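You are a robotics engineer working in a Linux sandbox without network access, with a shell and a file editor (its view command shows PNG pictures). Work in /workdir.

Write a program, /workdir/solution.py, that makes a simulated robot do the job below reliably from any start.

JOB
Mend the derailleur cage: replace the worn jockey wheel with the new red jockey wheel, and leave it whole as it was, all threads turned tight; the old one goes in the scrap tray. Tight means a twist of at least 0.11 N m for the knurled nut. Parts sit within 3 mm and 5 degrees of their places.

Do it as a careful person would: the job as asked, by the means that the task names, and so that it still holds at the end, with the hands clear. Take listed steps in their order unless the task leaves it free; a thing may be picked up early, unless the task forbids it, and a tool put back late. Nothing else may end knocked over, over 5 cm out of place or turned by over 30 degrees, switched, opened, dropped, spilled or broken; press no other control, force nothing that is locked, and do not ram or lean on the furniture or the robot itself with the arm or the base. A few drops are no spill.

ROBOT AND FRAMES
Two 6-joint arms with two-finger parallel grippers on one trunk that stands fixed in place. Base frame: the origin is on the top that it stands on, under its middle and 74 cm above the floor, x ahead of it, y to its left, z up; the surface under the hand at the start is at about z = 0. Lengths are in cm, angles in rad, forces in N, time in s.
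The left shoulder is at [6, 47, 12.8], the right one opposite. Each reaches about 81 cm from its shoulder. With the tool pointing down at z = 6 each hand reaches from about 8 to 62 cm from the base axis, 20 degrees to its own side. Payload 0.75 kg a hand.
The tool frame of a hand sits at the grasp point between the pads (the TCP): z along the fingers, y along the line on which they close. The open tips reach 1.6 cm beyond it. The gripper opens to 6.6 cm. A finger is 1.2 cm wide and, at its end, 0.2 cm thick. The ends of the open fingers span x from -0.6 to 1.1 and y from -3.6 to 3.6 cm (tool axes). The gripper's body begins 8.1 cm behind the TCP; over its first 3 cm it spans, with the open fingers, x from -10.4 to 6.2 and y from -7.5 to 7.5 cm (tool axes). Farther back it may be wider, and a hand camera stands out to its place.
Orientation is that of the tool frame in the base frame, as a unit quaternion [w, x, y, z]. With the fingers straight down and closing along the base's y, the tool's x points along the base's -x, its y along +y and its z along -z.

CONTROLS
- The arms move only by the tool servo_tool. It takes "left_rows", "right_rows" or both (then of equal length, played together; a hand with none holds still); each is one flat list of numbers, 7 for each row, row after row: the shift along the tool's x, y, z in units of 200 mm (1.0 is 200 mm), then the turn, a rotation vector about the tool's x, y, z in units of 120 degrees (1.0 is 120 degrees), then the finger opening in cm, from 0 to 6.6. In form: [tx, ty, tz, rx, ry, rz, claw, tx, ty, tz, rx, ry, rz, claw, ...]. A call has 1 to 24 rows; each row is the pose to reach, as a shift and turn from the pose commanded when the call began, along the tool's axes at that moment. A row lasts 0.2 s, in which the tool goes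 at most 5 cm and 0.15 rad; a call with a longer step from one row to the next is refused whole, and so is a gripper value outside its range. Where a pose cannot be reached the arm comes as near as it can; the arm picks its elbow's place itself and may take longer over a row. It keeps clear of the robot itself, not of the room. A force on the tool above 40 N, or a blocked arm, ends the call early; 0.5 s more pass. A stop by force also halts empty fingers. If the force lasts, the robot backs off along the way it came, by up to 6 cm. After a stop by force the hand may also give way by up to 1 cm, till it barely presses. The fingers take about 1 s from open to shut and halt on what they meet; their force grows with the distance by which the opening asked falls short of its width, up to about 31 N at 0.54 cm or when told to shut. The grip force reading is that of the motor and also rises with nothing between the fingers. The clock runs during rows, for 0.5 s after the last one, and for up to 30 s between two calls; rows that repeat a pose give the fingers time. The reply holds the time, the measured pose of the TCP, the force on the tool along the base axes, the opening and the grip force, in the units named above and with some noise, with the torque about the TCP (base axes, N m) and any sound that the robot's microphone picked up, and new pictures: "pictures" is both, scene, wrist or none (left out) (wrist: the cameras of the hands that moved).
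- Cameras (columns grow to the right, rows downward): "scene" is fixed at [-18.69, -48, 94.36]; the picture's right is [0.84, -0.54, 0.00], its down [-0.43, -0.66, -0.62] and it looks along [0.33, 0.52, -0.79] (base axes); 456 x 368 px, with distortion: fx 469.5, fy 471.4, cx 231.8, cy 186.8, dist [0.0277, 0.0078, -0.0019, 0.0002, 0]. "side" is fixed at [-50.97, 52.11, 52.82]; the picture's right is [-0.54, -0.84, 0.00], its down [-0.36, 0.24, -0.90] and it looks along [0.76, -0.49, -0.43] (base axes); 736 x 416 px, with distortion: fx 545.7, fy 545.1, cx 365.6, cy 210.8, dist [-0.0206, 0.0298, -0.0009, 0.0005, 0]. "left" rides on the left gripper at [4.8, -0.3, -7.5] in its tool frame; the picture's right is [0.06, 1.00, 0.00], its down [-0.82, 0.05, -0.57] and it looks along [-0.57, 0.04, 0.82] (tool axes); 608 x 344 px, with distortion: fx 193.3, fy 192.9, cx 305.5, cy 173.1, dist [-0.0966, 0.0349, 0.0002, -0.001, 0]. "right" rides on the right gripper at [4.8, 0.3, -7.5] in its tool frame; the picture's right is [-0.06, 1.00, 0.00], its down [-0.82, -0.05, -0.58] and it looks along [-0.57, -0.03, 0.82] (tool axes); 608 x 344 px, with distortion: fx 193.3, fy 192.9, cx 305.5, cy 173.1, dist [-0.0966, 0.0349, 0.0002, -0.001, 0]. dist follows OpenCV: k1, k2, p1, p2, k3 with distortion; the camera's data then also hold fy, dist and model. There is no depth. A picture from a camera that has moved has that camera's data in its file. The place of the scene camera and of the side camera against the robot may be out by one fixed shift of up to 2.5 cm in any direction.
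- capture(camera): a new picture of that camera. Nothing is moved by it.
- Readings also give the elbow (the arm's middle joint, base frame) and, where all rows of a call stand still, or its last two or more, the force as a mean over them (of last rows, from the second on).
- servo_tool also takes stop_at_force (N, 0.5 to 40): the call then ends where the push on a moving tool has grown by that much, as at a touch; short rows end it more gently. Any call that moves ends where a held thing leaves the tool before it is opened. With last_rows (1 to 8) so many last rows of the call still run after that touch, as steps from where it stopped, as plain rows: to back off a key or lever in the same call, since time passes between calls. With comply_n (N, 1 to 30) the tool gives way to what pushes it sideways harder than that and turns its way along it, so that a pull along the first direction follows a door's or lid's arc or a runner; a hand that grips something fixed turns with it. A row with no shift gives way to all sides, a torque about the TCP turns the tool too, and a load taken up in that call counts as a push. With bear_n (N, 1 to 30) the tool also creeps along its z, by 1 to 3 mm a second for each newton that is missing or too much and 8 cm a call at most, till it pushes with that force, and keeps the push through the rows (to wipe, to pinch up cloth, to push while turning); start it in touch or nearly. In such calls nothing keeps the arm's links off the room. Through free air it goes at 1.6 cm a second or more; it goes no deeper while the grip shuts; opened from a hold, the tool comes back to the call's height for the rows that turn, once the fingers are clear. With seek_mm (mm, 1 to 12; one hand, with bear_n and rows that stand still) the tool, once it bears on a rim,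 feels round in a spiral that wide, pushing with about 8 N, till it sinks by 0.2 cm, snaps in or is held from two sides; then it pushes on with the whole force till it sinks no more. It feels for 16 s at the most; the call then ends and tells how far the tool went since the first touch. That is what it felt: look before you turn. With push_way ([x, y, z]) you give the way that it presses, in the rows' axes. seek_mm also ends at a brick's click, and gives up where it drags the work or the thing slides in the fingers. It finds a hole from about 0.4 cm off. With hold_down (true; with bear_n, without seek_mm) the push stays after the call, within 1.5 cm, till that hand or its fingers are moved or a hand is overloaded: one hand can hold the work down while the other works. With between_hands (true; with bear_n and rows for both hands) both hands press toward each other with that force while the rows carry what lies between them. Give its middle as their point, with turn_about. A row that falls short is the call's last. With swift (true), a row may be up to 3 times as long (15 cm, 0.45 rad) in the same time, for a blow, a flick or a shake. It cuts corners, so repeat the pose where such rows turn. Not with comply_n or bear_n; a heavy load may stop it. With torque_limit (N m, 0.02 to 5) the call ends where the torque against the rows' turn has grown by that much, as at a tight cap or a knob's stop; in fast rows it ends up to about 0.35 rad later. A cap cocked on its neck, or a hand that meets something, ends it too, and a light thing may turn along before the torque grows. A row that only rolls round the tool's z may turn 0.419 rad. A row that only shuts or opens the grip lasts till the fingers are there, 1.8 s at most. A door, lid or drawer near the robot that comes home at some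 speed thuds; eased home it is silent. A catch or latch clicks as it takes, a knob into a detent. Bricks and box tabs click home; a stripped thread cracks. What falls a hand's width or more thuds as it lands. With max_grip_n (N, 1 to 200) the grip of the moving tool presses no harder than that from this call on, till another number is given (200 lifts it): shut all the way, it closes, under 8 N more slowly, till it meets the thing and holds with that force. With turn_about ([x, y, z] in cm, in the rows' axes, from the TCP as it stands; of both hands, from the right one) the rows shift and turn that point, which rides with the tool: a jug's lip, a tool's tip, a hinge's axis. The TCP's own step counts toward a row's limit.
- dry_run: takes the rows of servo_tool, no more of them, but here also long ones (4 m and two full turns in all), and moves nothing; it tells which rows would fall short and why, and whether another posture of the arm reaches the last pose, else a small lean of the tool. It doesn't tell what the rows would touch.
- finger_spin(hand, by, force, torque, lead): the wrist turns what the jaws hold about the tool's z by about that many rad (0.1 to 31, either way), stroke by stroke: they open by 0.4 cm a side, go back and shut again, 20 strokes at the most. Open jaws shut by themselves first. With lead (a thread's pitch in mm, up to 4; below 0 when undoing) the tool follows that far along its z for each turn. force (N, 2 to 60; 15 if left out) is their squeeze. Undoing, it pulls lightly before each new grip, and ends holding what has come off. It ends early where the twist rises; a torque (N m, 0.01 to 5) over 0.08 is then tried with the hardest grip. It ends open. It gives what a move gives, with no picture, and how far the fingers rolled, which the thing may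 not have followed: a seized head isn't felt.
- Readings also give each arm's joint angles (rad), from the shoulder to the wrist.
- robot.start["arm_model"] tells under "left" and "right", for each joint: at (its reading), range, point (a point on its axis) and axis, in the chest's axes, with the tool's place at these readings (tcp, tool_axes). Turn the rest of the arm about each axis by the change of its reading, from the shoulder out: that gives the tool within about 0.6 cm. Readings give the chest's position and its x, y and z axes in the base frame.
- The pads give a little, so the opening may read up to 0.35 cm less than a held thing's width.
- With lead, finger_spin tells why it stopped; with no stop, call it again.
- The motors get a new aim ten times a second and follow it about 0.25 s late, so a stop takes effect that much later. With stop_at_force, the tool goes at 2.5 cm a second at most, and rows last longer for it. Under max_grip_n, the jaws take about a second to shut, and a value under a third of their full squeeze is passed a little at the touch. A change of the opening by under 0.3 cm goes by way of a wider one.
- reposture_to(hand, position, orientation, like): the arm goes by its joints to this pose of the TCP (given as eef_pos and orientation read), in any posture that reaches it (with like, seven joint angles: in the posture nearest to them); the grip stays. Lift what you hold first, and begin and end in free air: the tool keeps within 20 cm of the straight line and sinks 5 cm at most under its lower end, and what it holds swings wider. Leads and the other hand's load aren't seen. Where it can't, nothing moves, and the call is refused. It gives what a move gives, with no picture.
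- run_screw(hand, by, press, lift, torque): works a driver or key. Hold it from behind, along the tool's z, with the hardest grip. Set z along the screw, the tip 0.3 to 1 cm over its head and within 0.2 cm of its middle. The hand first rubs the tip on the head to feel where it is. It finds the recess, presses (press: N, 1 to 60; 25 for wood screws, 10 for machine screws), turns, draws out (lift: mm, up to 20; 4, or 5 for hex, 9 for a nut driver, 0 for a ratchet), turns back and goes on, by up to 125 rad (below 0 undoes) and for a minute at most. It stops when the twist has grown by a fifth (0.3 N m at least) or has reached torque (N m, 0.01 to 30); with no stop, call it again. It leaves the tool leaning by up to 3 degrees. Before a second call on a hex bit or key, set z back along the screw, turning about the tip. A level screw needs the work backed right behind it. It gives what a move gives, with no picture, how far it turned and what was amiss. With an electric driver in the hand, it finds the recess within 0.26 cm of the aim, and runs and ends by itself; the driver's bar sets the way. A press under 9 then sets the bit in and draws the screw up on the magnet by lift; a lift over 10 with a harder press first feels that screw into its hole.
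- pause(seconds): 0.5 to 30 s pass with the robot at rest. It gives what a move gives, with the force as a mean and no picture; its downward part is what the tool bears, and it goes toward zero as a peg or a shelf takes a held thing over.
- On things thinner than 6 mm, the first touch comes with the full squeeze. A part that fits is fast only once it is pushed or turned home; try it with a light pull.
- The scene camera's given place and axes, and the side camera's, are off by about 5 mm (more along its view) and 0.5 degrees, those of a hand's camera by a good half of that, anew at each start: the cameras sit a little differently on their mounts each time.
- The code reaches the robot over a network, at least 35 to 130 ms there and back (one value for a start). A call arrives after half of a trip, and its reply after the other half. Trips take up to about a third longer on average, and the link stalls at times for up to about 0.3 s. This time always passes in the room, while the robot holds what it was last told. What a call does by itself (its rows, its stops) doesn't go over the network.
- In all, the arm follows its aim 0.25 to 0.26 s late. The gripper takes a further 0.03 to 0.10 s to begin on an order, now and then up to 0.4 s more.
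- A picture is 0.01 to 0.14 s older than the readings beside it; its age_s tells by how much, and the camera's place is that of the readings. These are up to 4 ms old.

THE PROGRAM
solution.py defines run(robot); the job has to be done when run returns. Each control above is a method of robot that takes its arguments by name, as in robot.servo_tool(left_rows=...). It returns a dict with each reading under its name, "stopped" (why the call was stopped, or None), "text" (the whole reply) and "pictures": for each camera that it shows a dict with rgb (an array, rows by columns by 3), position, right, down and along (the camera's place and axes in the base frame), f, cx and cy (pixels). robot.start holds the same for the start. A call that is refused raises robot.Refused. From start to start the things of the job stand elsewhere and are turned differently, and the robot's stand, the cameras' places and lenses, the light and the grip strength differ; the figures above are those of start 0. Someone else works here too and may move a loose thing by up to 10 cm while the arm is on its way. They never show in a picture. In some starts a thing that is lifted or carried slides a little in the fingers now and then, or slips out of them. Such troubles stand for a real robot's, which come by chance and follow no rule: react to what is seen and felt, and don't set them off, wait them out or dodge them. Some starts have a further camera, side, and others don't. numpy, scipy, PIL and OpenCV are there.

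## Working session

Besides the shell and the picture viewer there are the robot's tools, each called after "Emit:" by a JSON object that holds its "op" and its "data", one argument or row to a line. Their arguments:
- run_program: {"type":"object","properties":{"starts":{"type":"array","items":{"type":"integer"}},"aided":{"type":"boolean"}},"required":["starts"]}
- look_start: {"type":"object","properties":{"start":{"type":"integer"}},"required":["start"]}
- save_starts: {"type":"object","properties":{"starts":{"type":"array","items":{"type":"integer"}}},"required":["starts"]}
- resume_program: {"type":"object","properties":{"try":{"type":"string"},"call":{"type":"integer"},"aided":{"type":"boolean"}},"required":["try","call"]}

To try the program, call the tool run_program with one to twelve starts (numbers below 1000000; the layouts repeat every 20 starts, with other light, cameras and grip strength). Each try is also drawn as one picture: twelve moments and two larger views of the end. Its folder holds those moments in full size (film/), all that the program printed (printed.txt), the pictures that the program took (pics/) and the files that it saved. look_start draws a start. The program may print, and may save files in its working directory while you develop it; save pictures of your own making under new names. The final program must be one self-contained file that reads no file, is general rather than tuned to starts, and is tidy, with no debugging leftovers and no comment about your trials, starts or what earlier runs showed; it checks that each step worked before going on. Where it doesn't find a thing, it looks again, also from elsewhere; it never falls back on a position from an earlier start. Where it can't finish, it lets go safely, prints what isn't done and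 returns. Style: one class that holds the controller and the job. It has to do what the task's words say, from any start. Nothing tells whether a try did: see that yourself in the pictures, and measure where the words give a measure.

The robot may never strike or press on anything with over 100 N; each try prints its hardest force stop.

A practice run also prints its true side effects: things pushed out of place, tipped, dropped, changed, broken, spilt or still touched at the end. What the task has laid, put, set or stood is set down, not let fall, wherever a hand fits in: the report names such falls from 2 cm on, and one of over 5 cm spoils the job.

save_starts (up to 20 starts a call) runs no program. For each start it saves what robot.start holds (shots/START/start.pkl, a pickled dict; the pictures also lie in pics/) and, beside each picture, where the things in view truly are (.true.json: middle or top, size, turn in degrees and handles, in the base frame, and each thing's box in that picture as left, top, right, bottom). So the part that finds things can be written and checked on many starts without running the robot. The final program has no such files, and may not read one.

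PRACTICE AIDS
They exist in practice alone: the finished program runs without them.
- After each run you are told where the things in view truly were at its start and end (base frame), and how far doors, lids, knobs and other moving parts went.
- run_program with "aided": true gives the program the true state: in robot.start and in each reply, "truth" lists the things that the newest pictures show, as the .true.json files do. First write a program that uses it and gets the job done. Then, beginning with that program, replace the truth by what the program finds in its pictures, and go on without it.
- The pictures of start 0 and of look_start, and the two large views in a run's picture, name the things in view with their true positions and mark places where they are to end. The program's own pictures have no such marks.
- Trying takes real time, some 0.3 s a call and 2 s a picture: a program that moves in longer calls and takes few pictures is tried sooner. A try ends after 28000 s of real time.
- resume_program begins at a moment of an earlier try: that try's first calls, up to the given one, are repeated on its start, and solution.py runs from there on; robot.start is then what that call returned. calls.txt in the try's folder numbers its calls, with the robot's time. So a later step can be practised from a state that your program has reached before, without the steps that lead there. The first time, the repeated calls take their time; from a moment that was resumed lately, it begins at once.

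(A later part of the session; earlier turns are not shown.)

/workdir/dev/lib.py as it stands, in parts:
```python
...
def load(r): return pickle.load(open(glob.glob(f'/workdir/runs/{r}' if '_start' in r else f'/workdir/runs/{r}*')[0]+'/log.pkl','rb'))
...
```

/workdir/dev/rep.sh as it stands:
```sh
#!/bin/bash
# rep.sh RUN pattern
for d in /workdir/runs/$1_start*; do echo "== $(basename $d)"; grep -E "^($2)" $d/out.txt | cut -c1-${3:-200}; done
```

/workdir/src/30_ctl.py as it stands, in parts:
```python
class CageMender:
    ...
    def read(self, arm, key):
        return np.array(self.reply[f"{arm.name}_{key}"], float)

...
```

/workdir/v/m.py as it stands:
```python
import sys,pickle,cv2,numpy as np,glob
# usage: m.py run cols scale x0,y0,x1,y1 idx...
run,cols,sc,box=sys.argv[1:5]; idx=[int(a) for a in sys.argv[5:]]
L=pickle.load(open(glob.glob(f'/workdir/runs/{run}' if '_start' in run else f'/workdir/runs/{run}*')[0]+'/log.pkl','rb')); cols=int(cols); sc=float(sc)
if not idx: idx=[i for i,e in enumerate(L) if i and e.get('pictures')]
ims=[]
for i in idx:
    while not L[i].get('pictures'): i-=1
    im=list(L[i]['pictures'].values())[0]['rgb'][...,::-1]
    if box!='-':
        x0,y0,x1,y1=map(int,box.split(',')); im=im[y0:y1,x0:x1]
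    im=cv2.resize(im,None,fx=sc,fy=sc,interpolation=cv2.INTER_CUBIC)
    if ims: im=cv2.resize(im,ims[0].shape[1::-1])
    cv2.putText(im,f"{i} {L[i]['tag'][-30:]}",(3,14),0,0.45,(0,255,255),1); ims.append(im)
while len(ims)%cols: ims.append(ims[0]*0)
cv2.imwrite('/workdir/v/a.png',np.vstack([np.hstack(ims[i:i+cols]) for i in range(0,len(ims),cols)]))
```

Emit:
{"op": "run_program", "data": {
  "starts": [3,5,4],
  "aided": true
}}

```text
start 3: the program ran to its end; ended at 1475 s after 1124 calls; force stops 0; side effects: none; picture: runs/025_start3/film.png
truly, at the start (base frame, cm): red jockey wheel middle [12.0, 4.2, 5.4], turned -90.0 degrees; bearing seal middle [12.0, 4.2, 6.0], turned -90.0 degrees; red jockey wheel middle [11.3, -20.3, 2.2], turned -113.0 degrees; bearing seal middle [12.0, -4.2, 6.0], turned -90.0 degrees; dust cover middle [12.0, -4.2, 6.4], turned -90.0 degrees; cage plate middle [12.0, 0.0, 7.3], turned -90.0 degrees; knurled nut middle [12.0, 4.2, 7.7], turned -90.0 degrees; knurled nut middle [12.0, -4.2, 7.7], turned -90.0 degrees; worn jockey wheel middle [12.0, -4.2, 5.4], turned -90.0 degrees; scrap tray top [12.0, 28.0, 0.4], turned -90.0 degrees; leaflet middle [42.4, -11.7, 13.3], turned -106.0 degrees; wheel rest middle [11.3, -20.3, 0.9], turned -113.0 degrees; scrap tray middle [12.0, 28.0, 1.5], turned -90.0 degrees; oil can middle [49.8, 43.1, 9.3], turned -104.0 degrees
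truly, at the end (base frame, cm): red jockey wheel middle [12.0, 4.2, 5.4], turned -90.0 degrees; bearing seal middle [12.0, 4.2, 6.0], turned -90.0 degrees; red jockey wheel middle [12.0, -4.2, 5.4], turned 168.0 degrees; bearing seal middle [12.0, -4.2, 6.0], turned -90.0 degrees; dust cover middle [12.0, -4.2, 6.4], turned -90.0 degrees; cage plate middle [12.0, -0.1, 7.3], turned -90.0 degrees; knurled nut middle [12.0, 4.2, 7.6], turned -65.0 degrees; knurled nut middle [12.0, -4.2, 7.6], turned -122.0 degrees; worn jockey wheel middle [12.3, 28.3, 0.8], turned -162.0 degrees; scrap tray top [12.1, 28.1, 0.4], turned -90.0 degrees; scrap tray middle [12.1, 28.1, 1.5], turned -90.0 degrees; wheel rest middle [11.3, -20.3, 0.9], turned -113.0 degrees; leaflet middle [42.4, -11.7, 13.3], turned -106.0 degrees; oil can middle [49.8, 43.1, 9.3], turned -104.0 degrees; masking tape middle [52.2, -43.0, 1.3], turned -76.0 degrees
The cage is mended.
calls 1125 pics 87 cpu 20

start 5: the program ran to its end; ended at 1546 s after 1147 calls; force stops 0; side effects: none; picture: runs/025_start5/film.png
truly, at the start (base frame, cm): red jockey wheel middle [12.0, -0.8, 5.4], turned -90.0 degrees; bearing seal middle [12.0, -0.8, 6.0], turned -90.0 degrees; red jockey wheel middle [5.5, -17.8, 2.2], turned -53.0 degrees; bearing seal middle [12.0, -9.2, 6.0], turned -90.0 degrees; cage plate middle [12.0, -5.0, 7.3], turned -90.0 degrees; knurled nut middle [12.0, -0.8, 7.7], turned -90.0 degrees; knurled nut middle [12.0, -9.2, 7.7], turned -90.0 degrees; worn jockey wheel middle [12.0, -9.2, 5.4], turned -90.0 degrees; scrap tray top [12.0, 23.0, 0.4], turned -90.0 degrees; leaflet middle [45.4, -9.9, 13.3], turned -99.0 degrees; wheel rest middle [5.5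, -17.8, 0.9], turned -53.0 degrees; scrap tray middle [12.0, 23.0, 1.5], turned -90.0 degrees; oil can middle [49.8, 38.0, 9.3], turned -104.0 degrees; masking tape middle [52.2, -48.0, 1.3], turned -76.0 degrees
truly, at the end (base frame, cm): red jockey wheel middle [12.0, -0.8, 5.4], turned -90.0 degrees; bearing seal middle [12.0, -0.8, 6.0], turned -90.0 degrees; red jockey wheel middle [12.0, -9.2, 5.4], turned -101.0 degrees; bearing seal middle [12.0, -9.2, 6.0], turned -90.0 degrees; cage plate middle [12.0, -5.1, 7.3], turned -90.0 degrees; knurled nut middle [12.0, -0.8, 7.6], turned -105.0 degrees; knurled nut middle [12.0, -9.2, 7.6], turned -114.0 degrees; worn jockey wheel middle [11.8, 22.9, 0.8], turned -102.0 degrees; scrap tray top [11.8, 22.9, 0.4], turned -90.0 degrees; scrap tray middle [11.8, 22.9, 1.5], turned -90.0 degrees; wheel rest middle [5.5, -17.7, 0.9], turned -53.0 degrees; leaflet middle [45.4, -9.9, 13.3], turned -99.0 degrees; oil can middle [49.8, 38.0, 9.3], turned -104.0 degrees
450 Trouble while trying to put the worn wheel in the scrap tray: the worn wheel slipped out of the fingers.
The cage is mended.
calls 1148 pics 94 cpu 21

start 4: the program ran to its end; ended at 884 s after 712 calls; force stops 0; side effects: none; picture: runs/025_start4/film.png
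truly, at the start (base frame, cm): red jockey wheel middle [12.0, 4.2, 5.4], turned -90.0 degrees; bearing seal middle [12.0, 4.2, 6.0], turned -90.0 degrees; dust cover middle [12.0, 4.2, 6.4], turned -90.0 degrees; red jockey wheel middle [11.8, -26.6, 2.2], turned -85.0 degrees; bearing seal middle [12.0, -4.2, 6.0], turned -90.0 degrees; cage plate middle [12.0, 0.0, 7.3], turned -90.0 degrees; knurled nut middle [12.0, 4.2, 7.7], turned -90.0 degrees; knurled nut middle [12.0, -4.2, 7.7], turned -90.0 degrees; worn jockey wheel middle [12.0, -4.2, 5.4], turned -90.0 degrees; scrap tray top [12.0, 28.0, 0.4], turned -90.0 degrees; leaflet middle [38.7, 7.0, 13.3], turned -72.0 degrees; oil can middle [49.8, 43.1, 9.3], turned -104.0 degrees; scrap tray middle [12.0, 28.0, 1.5], turned -90.0 degrees; wheel rest middle [11.8, -26.6, 0.9], turned -85.0 degrees
truly, at the end (base frame, cm): red jockey wheel middle [12.0, 4.2, 5.4], turned -90.0 degrees; bearing seal middle [12.0, 4.2, 6.0], turned -90.0 degrees; dust cover middle [12.0, 4.2, 6.4], turned -90.0 degrees; red jockey wheel middle [12.0, -4.2, 5.4], turned -160.0 degrees; bearing seal middle [-0.5, -12.7, 0.2], turned -33.0 degrees; dust cover middle [19.0, -12.5, 0.2], turned -21.0 degrees; cage plate middle [13.4, -14.6, 0.7], turned -89.0 degrees; knurled nut middle [17.8, 0.1, 2.0], turned 180.0 degrees; knurled nut middle [17.9, -4.3, 2.0], turned 179.0 degrees; worn jockey wheel middle [12.4, 28.3, 0.8], turned -162.0 degrees; scrap tray top [12.2, 28.1, 0.4], turned -90.0 degrees; scrap tray middle [12.2, 28.1, 1.5], turned -90.0 degrees; wheel rest middle [11.8, -26.6, 0.9], turned -85.0 degrees; leaflet middle [38.7, 7.0, 13.3], turned -72.0 degrees; oil can middle [49.8, 43.1, 9.3], turned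 -104.0 degrees; masking tape middle [52.2, -43.0, 1.3], turned -76.0 degrees
653 Trouble while trying to put the bearing seal on: the right hand did not get there.
664 Trouble while trying to put the bearing seal on: the right hand did not get there.
675 Trouble while trying to put the bearing seal on: the right hand did not get there.
686 Trouble while trying to put the bearing seal on: the right hand did not get there.
697 Trouble while trying to put the bearing seal on: the right hand did not get there.
708 Trouble while trying to put the bearing seal on: the right hand did not get there.
Not done: put the bearing seal on; put the dust cover on; put the cage plate on; screw a nut on tight; screw a nut on tight
calls 713 pics 76 cpu 16
```

```bash
cd /workdir; dev/rep.sh 025 'tri|ground|lies|snug|wrenched|tray' 150 | sed "s/'knurled nut', //g; s/array//" | head -75; awk '$1>=646 && $1<=653' runs/025_start4/out.txt | cut -c1-330;  awk '$1>=440 && $1<=475' runs/025_start5/out.txt | cut -c1-130; grep -A3 MISHAP runs/025_start5/out.txt | cut -c1-600
```

```text
== 025_start3
triangulated new wheel [ -0.8  -20.43   1.84]
tray [ 0.12 25.    0.4 ] (6.5, 9.75)
tray [ 0.  28.   0.4] (12.5, 9.75)
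tray [ 0.12 28.12  0.4 ] (12.75, 9.75)
tray [ 0.12 28.12  0.4 ] (12.5, 9.5)
lies worn wheel [(0.99, ([0.13, 0.13, 0.  ]))]
triangulated new wheel [ -0.76 -20.4    1.85]
lies new wheel [(0.99, ([ 0.04, -0.03,  0.  ]))]
triangulated bearing seal [  5.23 -13.43  -0.05]
ground bearing seal 0.10
lies bearing seal [(0.98, ([-0.03,  0.04,  0.  ]))]
triangulated dust cover [  1.35 -11.5    0.03]
ground dust cover 0.08
lies dust cover [(0.92, ([0.04, 0.04, 0.  ]))]
triangulated cage plate [  9.52 -15.63   0.22]
ground cage plate 0.09
lies cage plate [(0.92, ([-0.03,  0.04,  0.  ]))]
triangulated nut [ 5.66 -3.99  1.66]
ground nut 0.04
snug at 0.00823685739752733
wrenched 0 [([17.7, 0.1, 2.0], 169.0, 0), ([12.0, -4.2, 7.6], -122.0, 0)]
wrenched 1 [([17.7, 0.1, 2.0], 169.0, 0), ([12.0, -4.2, 7.6], -122.0, 0)]
wrenched 2 [([17.7, 0.1, 2.0], 169.0, 0), ([12.0, -4.2, 7.6], -122.0, 0)]
wrenched 2 [([17.7, 0.1, 2.0], 169.0, 0), ([12.0, -4.2, 7.6], -122.0, 0)]
wrenched 2 [([17.7, 0.1, 2.0], 169.0, 0), ([12.0, -4.2, 7.6], -122.0, 0)]
wrenched 3 [([17.7, 0.1, 2.0], 169.0, 0), ([12.0, -4.2, 7.6], -122.0, 0)]
triangulated nut [5.65 0.09 1.63]
ground nut 0.05
snug at 0.005392644154276205
wrenched 1 [([12.0, 4.2, 7.6], -65.0, 0), ([12.0, -4.2, 7.6], -122.0, 0)]
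wrenched 2 [([12.0, 4.2, 7.6], -65.0, 0), ([12.0, -4.2, 7.6], -122.0, 0)]
wrenched 3 [([12.0, 4.2, 7.6], -65.0, 0), ([12.0, -4.2, 7.6], -122.0, 0)]
== 025_start4
triangulated new wheel [ -0.22 -26.67   1.83]
tray [ 0.12 25.12  0.4 ] (6.75, 9.75)
tray [ 0.  28.   0.4] (12.75, 9.75)
tray [ 0.12 28.12  0.4 ] (12.75, 9.75)
tray [ 0.25 28.25  0.4 ] (9.749998092651367, 12.749998092651367)
lies worn wheel [(0.98, ([0.13, 0.06, 0.  ]))]
triangulated new wheel [ -0.18 -26.62   1.79]
ground new wheel -0.73
lies new wheel [(0.99, ([-0.03, -0.03,  0.  ]))]
triangulated bearing seal [ -3.88 -15.27   0.18]
== 025_start5
triangulated new wheel [ -6.5  -12.85   1.86]
tray [ 0.12 24.88  0.4 ] (6.25, 9.75)
tray [ 0.  28.   0.4] (12.75, 9.75)
tray [ 0.12 28.    0.4 ] (12.5, 9.75)
triangulated worn wheel [ 2.7  14.45 -0.12]
ground worn wheel 0.11
tray [ 0.  28.   0.4] (12.5, 9.75)
tray [-0.12 27.87  0.4 ] (12.749998092651367, 9.749998092651367)
lies worn wheel [(0.99, ([-0.08,  0.06,  0.  ]))]
triangulated new wheel [ -6.48 -12.79   1.69]
ground new wheel 0.03
lies new wheel [(1.0, ([-0.03,  0.04,  0.  ]))]
triangulated bearing seal [12.58 -1.8   0.09]
ground bearing seal 0.11
lies bearing seal [(0.98, ([-0.03, -0.1 ,  0.  ]))]
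triangulated dust cover [  9.14 -12.45   0.15]
ground dust cover 0.05
lies dust cover [(0.87, ([0.04, 0.04, 0.  ]))]
triangulated cage plate [  3.55 -15.84   0.04]
ground cage plate 0.01
lies cage plate [(0.9, ([-0.1, -0.1,  0. ]))]
triangulated nut [ 5.86 -4.09  1.55]
ground nut -0.02
snug at 0.004764695867343072
wrenched 1 [([18.0, -4.9, 2.0], 147.0, 0), ([12.0, -9.2, 7.6], -114.0, 0)]
wrenched 2 [([18.0, -4.9, 2.0], 147.0, 0), ([12.0, -9.2, 7.6], -114.0, 0)]
wrenched 3 [([18.0, -4.9, 2.0], 147.0, 0), ([12.0, -9.2, 7.6], -114.0, 0)]
triangulated nut [5.97 0.07 1.29]
ground nut 0.01
snug at 0.004930435703260017
646 PIC empt/put_on/take_off/locate/examine/look
647 _off/locate/survey/look_down/travel/move r 813.8 [ -3.83 -15.31  11.47] tilt [ 0.1 -0.3] yaw 58 F [-0.3  0.  -2.1] Mz -0.01 w 4.67 g 0.1 
648 _off/locate/survey/look_down/travel/move r 815.7 [ -3.86 -14.4   17.99] tilt [-0.1  0.3] yaw 87 F [-0.6  0.5 -1.8] Mz 0.03 w 6.57 g 0.2 
649 _off/locate/survey/look_down/travel/move r 816.8 [ -3.79 -14.36  18.03] tilt [-0.1 -0.1] yaw 87 F [-0.1 -2.9 -1.1] Mz 0.05 w 6.57 g 0.1 
650 PIC on/take_off/locate/survey/look_down/look
651 off/locate/examine/look_down/travel/move r 819.1 [ -8.89 -11.37  14.31] tilt [ 0.2 -0.2] yaw 127 F [ 0.2 -1.9 -1.5] Mz 0.02 w 6.57 g 0.1 
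652 off/locate/examine/look_down/travel/move r 819.9 [ -8.9  -11.35  14.32] tilt [ 0.2 -0.2] yaw 127 F [ 0.6 -3.3 -0.2] Mz 0.0 w 6.57 g 0.0 
653 PIC attempt/recover/look
440 attempt/scrap/take_off/grip/settle/move l 599.4 [ 0.06 -4.22  6.8 ] tilt [0.2 0. ] yaw -0 F [ 1.  -1.3 -1. ] Mz 0.03 w 6.6 g 0
441 attempt/scrap/take_off/grip/settle/move l 600.4 [ 0.09 -4.34  6.85] tilt [ 0.2 -0.3] yaw -0 F [ 0.4 -7.5  0.1] Mz 0.03 w 6.6 g
442 attempt/scrap/take_off/grip/settle/move l 601.4 [ 0.06 -4.2   6.78] tilt [0. 0.] yaw 0 F [ 1.3 -6.2  0.7] Mz -0.05 w 6.6 g 0.1
443 attempt/scrap/take_off/grip/settle/move l 602.4 [ 0.04 -4.14  6.67] tilt [0.  0.2] yaw 0 F [ 1.3 -7.   0.5] Mz 0.04 w 6.6 g 0.
444 attempt/scrap/take_off/grip/fingers l 603.6 [-0.01 -4.15  6.8 ] tilt [-0.2  0.2] yaw 0 F [ 1.5  0.2 -3.1] Mz 0.05 w 5.31 g 22.
445 attempt/scrap/take_off/lift/move l 605.2 [-0.02 -4.14  7.7 ] tilt [-0.2  0.2] yaw 0 F [ 0.3  0.3 -2.6] Mz 0.0 w 5.31 g 21.9 
446 attempt/scrap/take_off/lift/move l 607.4 [-0.04 -4.15 10.86] tilt [-0.2 -0.2] yaw 0 F [ 0.3  5.4 -0.5] Mz -0.06 w 5.31 g 21.5 
447 PIC attempt/scrap/take_off/check_hold/look
448 p/find_tray/survey/look_down/travel/move l 608.5 [-0.04 -4.1  11.65] tilt [-0.2 -0.2] yaw 0 F [-1.5  7.4 -1.2] Mz -0.04 w 5.31
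449 p/find_tray/survey/look_down/travel/move l 610.6 [ 0.14 10.61 14.74] tilt [0.1 0.2] yaw -36 F [ 0.   4.1 -1.9] Mz -0.02 w 0.0 
450 attempt/recover/fingers l 611.8 [ 0.11 10.51 14.78] tilt [-0.   0.4] yaw -36 F [ 0.1  2.8 -1. ] Mz 0.0 w 1.29 g 0.1 
451 PIC attempt/recover/look
452 PIC attempt/recover/look
453 attempt/recover/step_back/travel/move l 614.4 [ 3.42 31.21 19.98] tilt [-0.1 -0. ] yaw -59 F [-0.5 -2.4  1.1] Mz 0.08 w 1.29 g
454 attempt/recover/step_back/travel/move l 615.6 [ 3.79 31.68 19.98] tilt [-0.3  0.7] yaw -58 F [-0.7 -0.5 -0.6] Mz -0.01 w 1.29 
455 attempt/scrap/step_back/travel/move r 616.8 [  4.12 -21.9   19.97] tilt [-0.  -0.3] yaw 57 F [ 0.3  0.  -1.1] Mz 0.02 w 3.99 g
456 p/find_tray/survey/look_down/travel/move l 618.2 [ 0.37 27.34 17.76] tilt [-0.3  0.8] yaw -76 F [-0.6  1.6 -0.6] Mz 0.07 w 6.6
457 p/find_tray/survey/look_down/travel/move l 619.4 [ 0.33 27.04 18.02] tilt [-0.  0.] yaw -76 F [ 0.5  0.  -2.1] Mz -0.04 w 6.6 
458 PIC pt/scrap/find_tray/survey/look_down/look
459 off/locate/examine/look_down/travel/move l 622.8 [ 2.01  7.5  11.59] tilt [-0.1 -0.4] yaw -0 F [-0.3  3.8 -1. ] Mz -0.05 w 6.6
460 off/locate/examine/look_down/travel/move l 624.0 [ 2.02  7.64 11.46] tilt [-0.1  0.4] yaw 0 F [ 0.4  3.9 -0.2] Mz -0.02 w 6.6 
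461 PIC p/take_off/locate/examine/look_down/look
462 _off/locate/survey/look_down/travel/move l 625.5 [ 1.07 10.47 17.95] tilt [ 0.2 -0.1] yaw 0 F [ 0.1 -0.4 -2.4] Mz -0.06 w 6.6 
463 _off/locate/survey/look_down/travel/move l 626.7 [ 1.01 10.56 18.13] tilt [-0.  -0.1] yaw -0 F [ 0.8 -3.6  0.7] Mz 0.03 w 6.6 
464 PIC ap/take_off/locate/survey/look_down/look
465 off/locate/examine/look_down/travel/move l 630.2 [ 0.12 11.44 11.52] tilt [ 0.  -0.2] yaw -77 F [ 0.6 -0.7  1.1] Mz -0.02 w 6.
466 off/locate/examine/look_down/travel/move l 631.4 [ 0.08 11.58 11.34] tilt [-0.1  0.1] yaw -77 F [ 0.  -2.3  0.6] Mz 0.01 w 6.6
467 PIC p/take_off/locate/examine/look_down/look
468 off/locate/examine/look_down/travel/move l 632.9 [ 5.92 13.26 11.46] tilt [-0.   0.2] yaw -77 F [ 1.  -3.5  0.1] Mz 0.07 w 6.6
469 off/locate/examine/look_down/travel/move l 634.1 [ 5.91 13.27 11.47] tilt [-0.   0.2] yaw -77 F [ 1.2 -2.2  0. ] Mz -0.07 w 6.
470 PIC p/take_off/locate/examine/look_down/look
471 crap/take_off/locate/examine/travel/move l 635.4 [ 2.54 14.41 11.53] tilt [-0.  -0.3] yaw -77 F [ 0.4 -2.9 -0.7] Mz -0.05 w 6.
472 crap/take_off/locate/examine/travel/move l 637.4 [ 2.68 14.45  5.06] tilt [0.3 0. ] yaw -77 F [ 0.1 -0.3  1.2] Mz -0.03 w 6.6 
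473 PIC tempt/scrap/take_off/locate/examine/look
474 attempt/scrap/take_off/grip/travel/move l 639.0 [ 2.67 14.43  3.16] tilt [-0.1  0.1] yaw -77 F [-0.6 -0.2  0.7] Mz -0.01 w 6.6
475 empt/scrap/take_off/grip/touch_down/move l 640.4 [ 2.75 14.38  1.94] tilt [-0.1 -0.1] yaw -77 F [-0.2 -0.5  1.7] Mz 0.07 w 6.6
MISHAP put the worn wheel in the scrap tray the worn wheel slipped out of the fingers
450 attempt/recover/fingers l 611.8 [ 0.11 10.51 14.78] tilt [-0.   0.4] yaw -36 F [ 0.1  2.8 -1. ] Mz 0.0 w 1.29 g 0.1 
451 PIC attempt/recover/look
[('red jockey wheel', [12.0, -0.8, 5.4], -90.0, 0), ('bearing seal', [12.0, -0.8, 6.0], -90.0, 0), ('dust cover', [12.0, -0.8, 6.4], -90.0, 0), ('red jockey wheel', [5.5, -17.8, 2.2], -53.0, 0), ('bearing seal', [24.6, -6.8, 0.2], 4.0, 0), ('cage plate', [15.5, -20.8, 0.7], -90.0, 0), ('knurled nut', [18.0, -4.9, 2.0], 147.0, 0), ('knurled nut', [17.9, -9.0, 2.0], 137.0, 0), ('worn jockey wheel', [14.8, 9.4, 0.4], -103.0, 0), ('wheel rest', [5.5, -17.8, 0.9], -53.0, 0)]
```

```bash
cd /workdir && python3 v/m.py 025_start4 2 1 - 646 650 653; ls runs/025_start4/film; awk '$1>=638 && $1<=646' runs/025_start4/out.txt | cut -c1-130; grep -B8 -A6 "ground new" runs/025_start4/out.txt | cut -c1-160; python3 - <<'E'
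exec(open('dev/lib.py').read())
L=load('025_start4'); print(L[651]['text']); print(L[0]['arm_model']['right'])
a=cv2.imread('v/a.png'); f=sorted(glob.glob('runs/025_start4/film/*')); b=cv2.imread(f[10]); a[344:,608:]=cv2.resize(b,(608,344)); cv2.imwrite('v/a.png',a)
E
```

```text
00_0s.png
01_36s.png
02_76s.png
03_111s.png
04_159s.png
05_220s.png
06_279s.png
07_385s.png
08_532s.png
09_655s.png
10_768s.png
11_884s.png
638 off/locate/examine/look_down/travel/move r 804.9 [ -0.24 -14.93  11.66] tilt [0.1 0.2] yaw 58 F [1.2 3.6 1. ] Mz -0.05 w 6.57 
639 off/locate/examine/look_down/travel/move r 806.0 [ -0.42 -15.17  11.57] tilt [-0.2  0.2] yaw 58 F [0.1 3.  0.7] Mz -0.04 w 6.5
640 PIC n/take_off/locate/examine/look_down/look
641 off/locate/examine/look_down/travel/move r 807.4 [ -5.41 -12.11  11.3 ] tilt [-0.2 -0.2] yaw 58 F [ 1.4 -2.9 -0.5] Mz 0.03 w 6
642 off/locate/examine/look_down/travel/move r 808.6 [ -5.31 -11.93  11.44] tilt [ 0.2 -0.1] yaw 57 F [ 0.3 -0.8  0.1] Mz 0.04 w 6
643 PIC n/take_off/locate/examine/look_down/look
644 t_on/take_off/locate/examine/travel/move r 809.9 [ -3.98 -15.19  11.73] tilt [0.  0.2] yaw 57 F [ 0.2  2.7 -0.4] Mz -0.06 w 4.
645 t_on/take_off/locate/examine/travel/move r 811.9 [ -3.86 -15.27   4.44] tilt [ 0.3 -0.3] yaw 58 F [-0.1  0.5  1.3] Mz -0.02 w 
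646 PIC empt/put_on/take_off/locate/examine/look
496 attempt/put_on/take_off/grip/settle/move r 649.7 [ -0.37 -26.61   4.95] tilt [-0.3  0.3] yaw 75 F [-0.3  0.6 -0.9] Mz -0.02 w 6.55 g 0.0 
497 mpt/put_on/take_off/grip/touch_down/move r 651.1 [ -0.19 -26.83   3.58] tilt [ 0.  -0.4] yaw 75 F [-0.7  0.4  0.8] Mz 0.02 w 6.55 g 0.1 
498 mpt/put_on/take_off/grip/touch_down/move r 652.3 [ -0.14 -26.71   3.46] tilt [ 0.2 -0.1] yaw 74 F [-0.4 -1.1  0.5] Mz -0.07 w 6.55 g 0.1 
499 mpt/put_on/take_off/grip/touch_down/move r 653.2 [ -0.12 -26.65   3.36] tilt [ 0.1 -0. ] yaw 74 F [-0.5  0.   1.1] Mz -0.05 w 6.55 g 0.1 
500 mpt/put_on/take_off/grip/touch_down/move r 654.2 [ -0.15 -26.77   3.1 ] tilt [ 0.1 -0.2] yaw 74 F [-0.3  0.5  1.8] Mz -0.06 w 6.55 g 0.1 
501 mpt/put_on/take_off/grip/touch_down/move r 655.2 [ -0.14 -26.78   2.98] tilt [ 0.1 -0.5] yaw 74 F [-0.2 -0.7  1.1] Mz -0.08 w 6.55 g 0.1 
502 mpt/put_on/take_off/grip/touch_down/move r 656.1 [ -0.14 -26.69   2.93] tilt [ 0.2 -0.3] yaw 75 F [ 1.1  2.  -0.1] Mz -0.05 w 6.55 g 0.0 
503 mpt/put_on/take_off/grip/touch_down/move r 657.1 [ -0.17 -26.78   2.7 ] tilt [ 0.2 -0.3] yaw 75 F [0.  0.5 4.5] Mz -0.07 w 6.55 g 0.0 
ground new wheel -0.73
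504 attempt/put_on/take_off/grip/move r 658.1 [ -0.16 -26.76   2.73] tilt [ 0.2 -0.1] yaw 75 F [-0.1 -0.3 -2.4] Mz -0.05 w 6.55 g 0.1 
505 attempt/put_on/take_off/grip/settle/move r 659.1 [ -0.16 -26.73   2.75] tilt [ 0.2 -0.1] yaw 75 F [ 0.4 -1.  -1.7] Mz -0.07 w 6.55 g 0.1 
506 attempt/put_on/take_off/grip/settle/move r 660.1 [ -0.31 -26.66   2.8 ] tilt [-0.2 -0. ] yaw 75 F [-0.1 -0.5 -1.7] Mz -0.02 w 6.55 g 0.1 
507 attempt/put_on/take_off/grip/settle/move r 661.0 [ -0.3  -26.63   2.81] tilt [-0.2  0.2] yaw 75 F [-1.  -0.3 -0.7] Mz -0.03 w 6.55 g 0.0 
508 attempt/put_on/take_off/grip/settle/move r 662.0 [ -0.13 -26.66   2.75] tilt [ 0.1 -0.1] yaw 74 F [-0.5 -1.9  0. ] Mz 0.02 w 6.55 g 0.0 
509 attempt/put_on/take_off/grip/settle/move r 663.0 [ -0.2  -26.65   2.85] tilt [ 0.2 -0.3] yaw 75 F [-0.2 -1.4 -2.1] Mz -0.02 w 6.55 g 0.1 
t: 819.1
left_eef_pos: [17.02, 27.36, 19.71]
left_orientation: [0.013, 0.467, 0.884, 0.018]
left_contact_force: [0.1, 0.4, -0.3]
left_moment: [-0.01, 0.01, 0.0]
left_gripper_width: 6.59
left_gripper_force: 0.0
left_joint angles: [1.1, -0.438, 0.0, 2.103, -0.045, 1.477, 0.131]
left_elbow: [2.7, 53.51, 42.5]
right_eef_pos: [3.19, -10.96, 13.83]
right_orientation: [-0.011, 0.901, -0.433, 0.018]
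right_contact_force: [0.2, -1.9, -1.5]
right_moment: [-0.03, -0.02, 0.02]
right_gripper_width: 6.57
right_gripper_force: 0.1
right_joint angles: [1.672, 0.049, 0.0, 1.815, -0.044, 1.278, -0.564]
right_elbow: [5.29, -39.6, 42.49]
right hand out of reach, approached as far as the arm can: row 7 (row 7: the arm would meet the robot's body; short by 0.8 cm and 0.07 rad)
right joints allow a turn about the tool's z of: [0.0, -2.443]
chest position: [-0.01, 0.01, 12.8]
chest axes: [[1.0, 0.0, 0.0], [0.0, 1.0, 0.0], [0.0, 0.0, 1.0]]
{'at': [0.96429, 0.64734, 0.0, 0.55379, 0.00157, 1.96472, 0.95487], 'range': [[-3.05433, 3.05433], [-1.81514, 1.22173], [0.0, 0.0], [0.03491, 3.10669], [-3.05433, 3.05433], [-1.8326, 2.19911], [-3.05433, 3.05433]], 'point': [[6.0, -47.0, -4.8], [6.0, -47.0, 0.0], [6.0, -47.0, 0.0], [19.02, -28.23, 20.34], [29.65, -12.91, 27.57], [34.97, -5.25, 31.18], [34.81, -5.45, 20.71]], 'axis': [[0.0, 0.0, 1.0], [-0.8216, 0.5701, 0.0], [0.0, 0.0, 0.0], [-0.8216, 0.5701, 0.0], [0.5316, 0.7661, 0.3613], [-0.8219, 0.5696, 0.0014], [-0.015, -0.0192, -0.9997]], 'slides': [False, False, False, False, False, False, False], 'tcp': [34.68, -5.63, 11.21], 'tool_axes': [[-0.9999, -0.0091, 0.0144], [-0.0093, 0.9998, -0.019], [-0.0142, -0.0192, -0.9997]]}
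```

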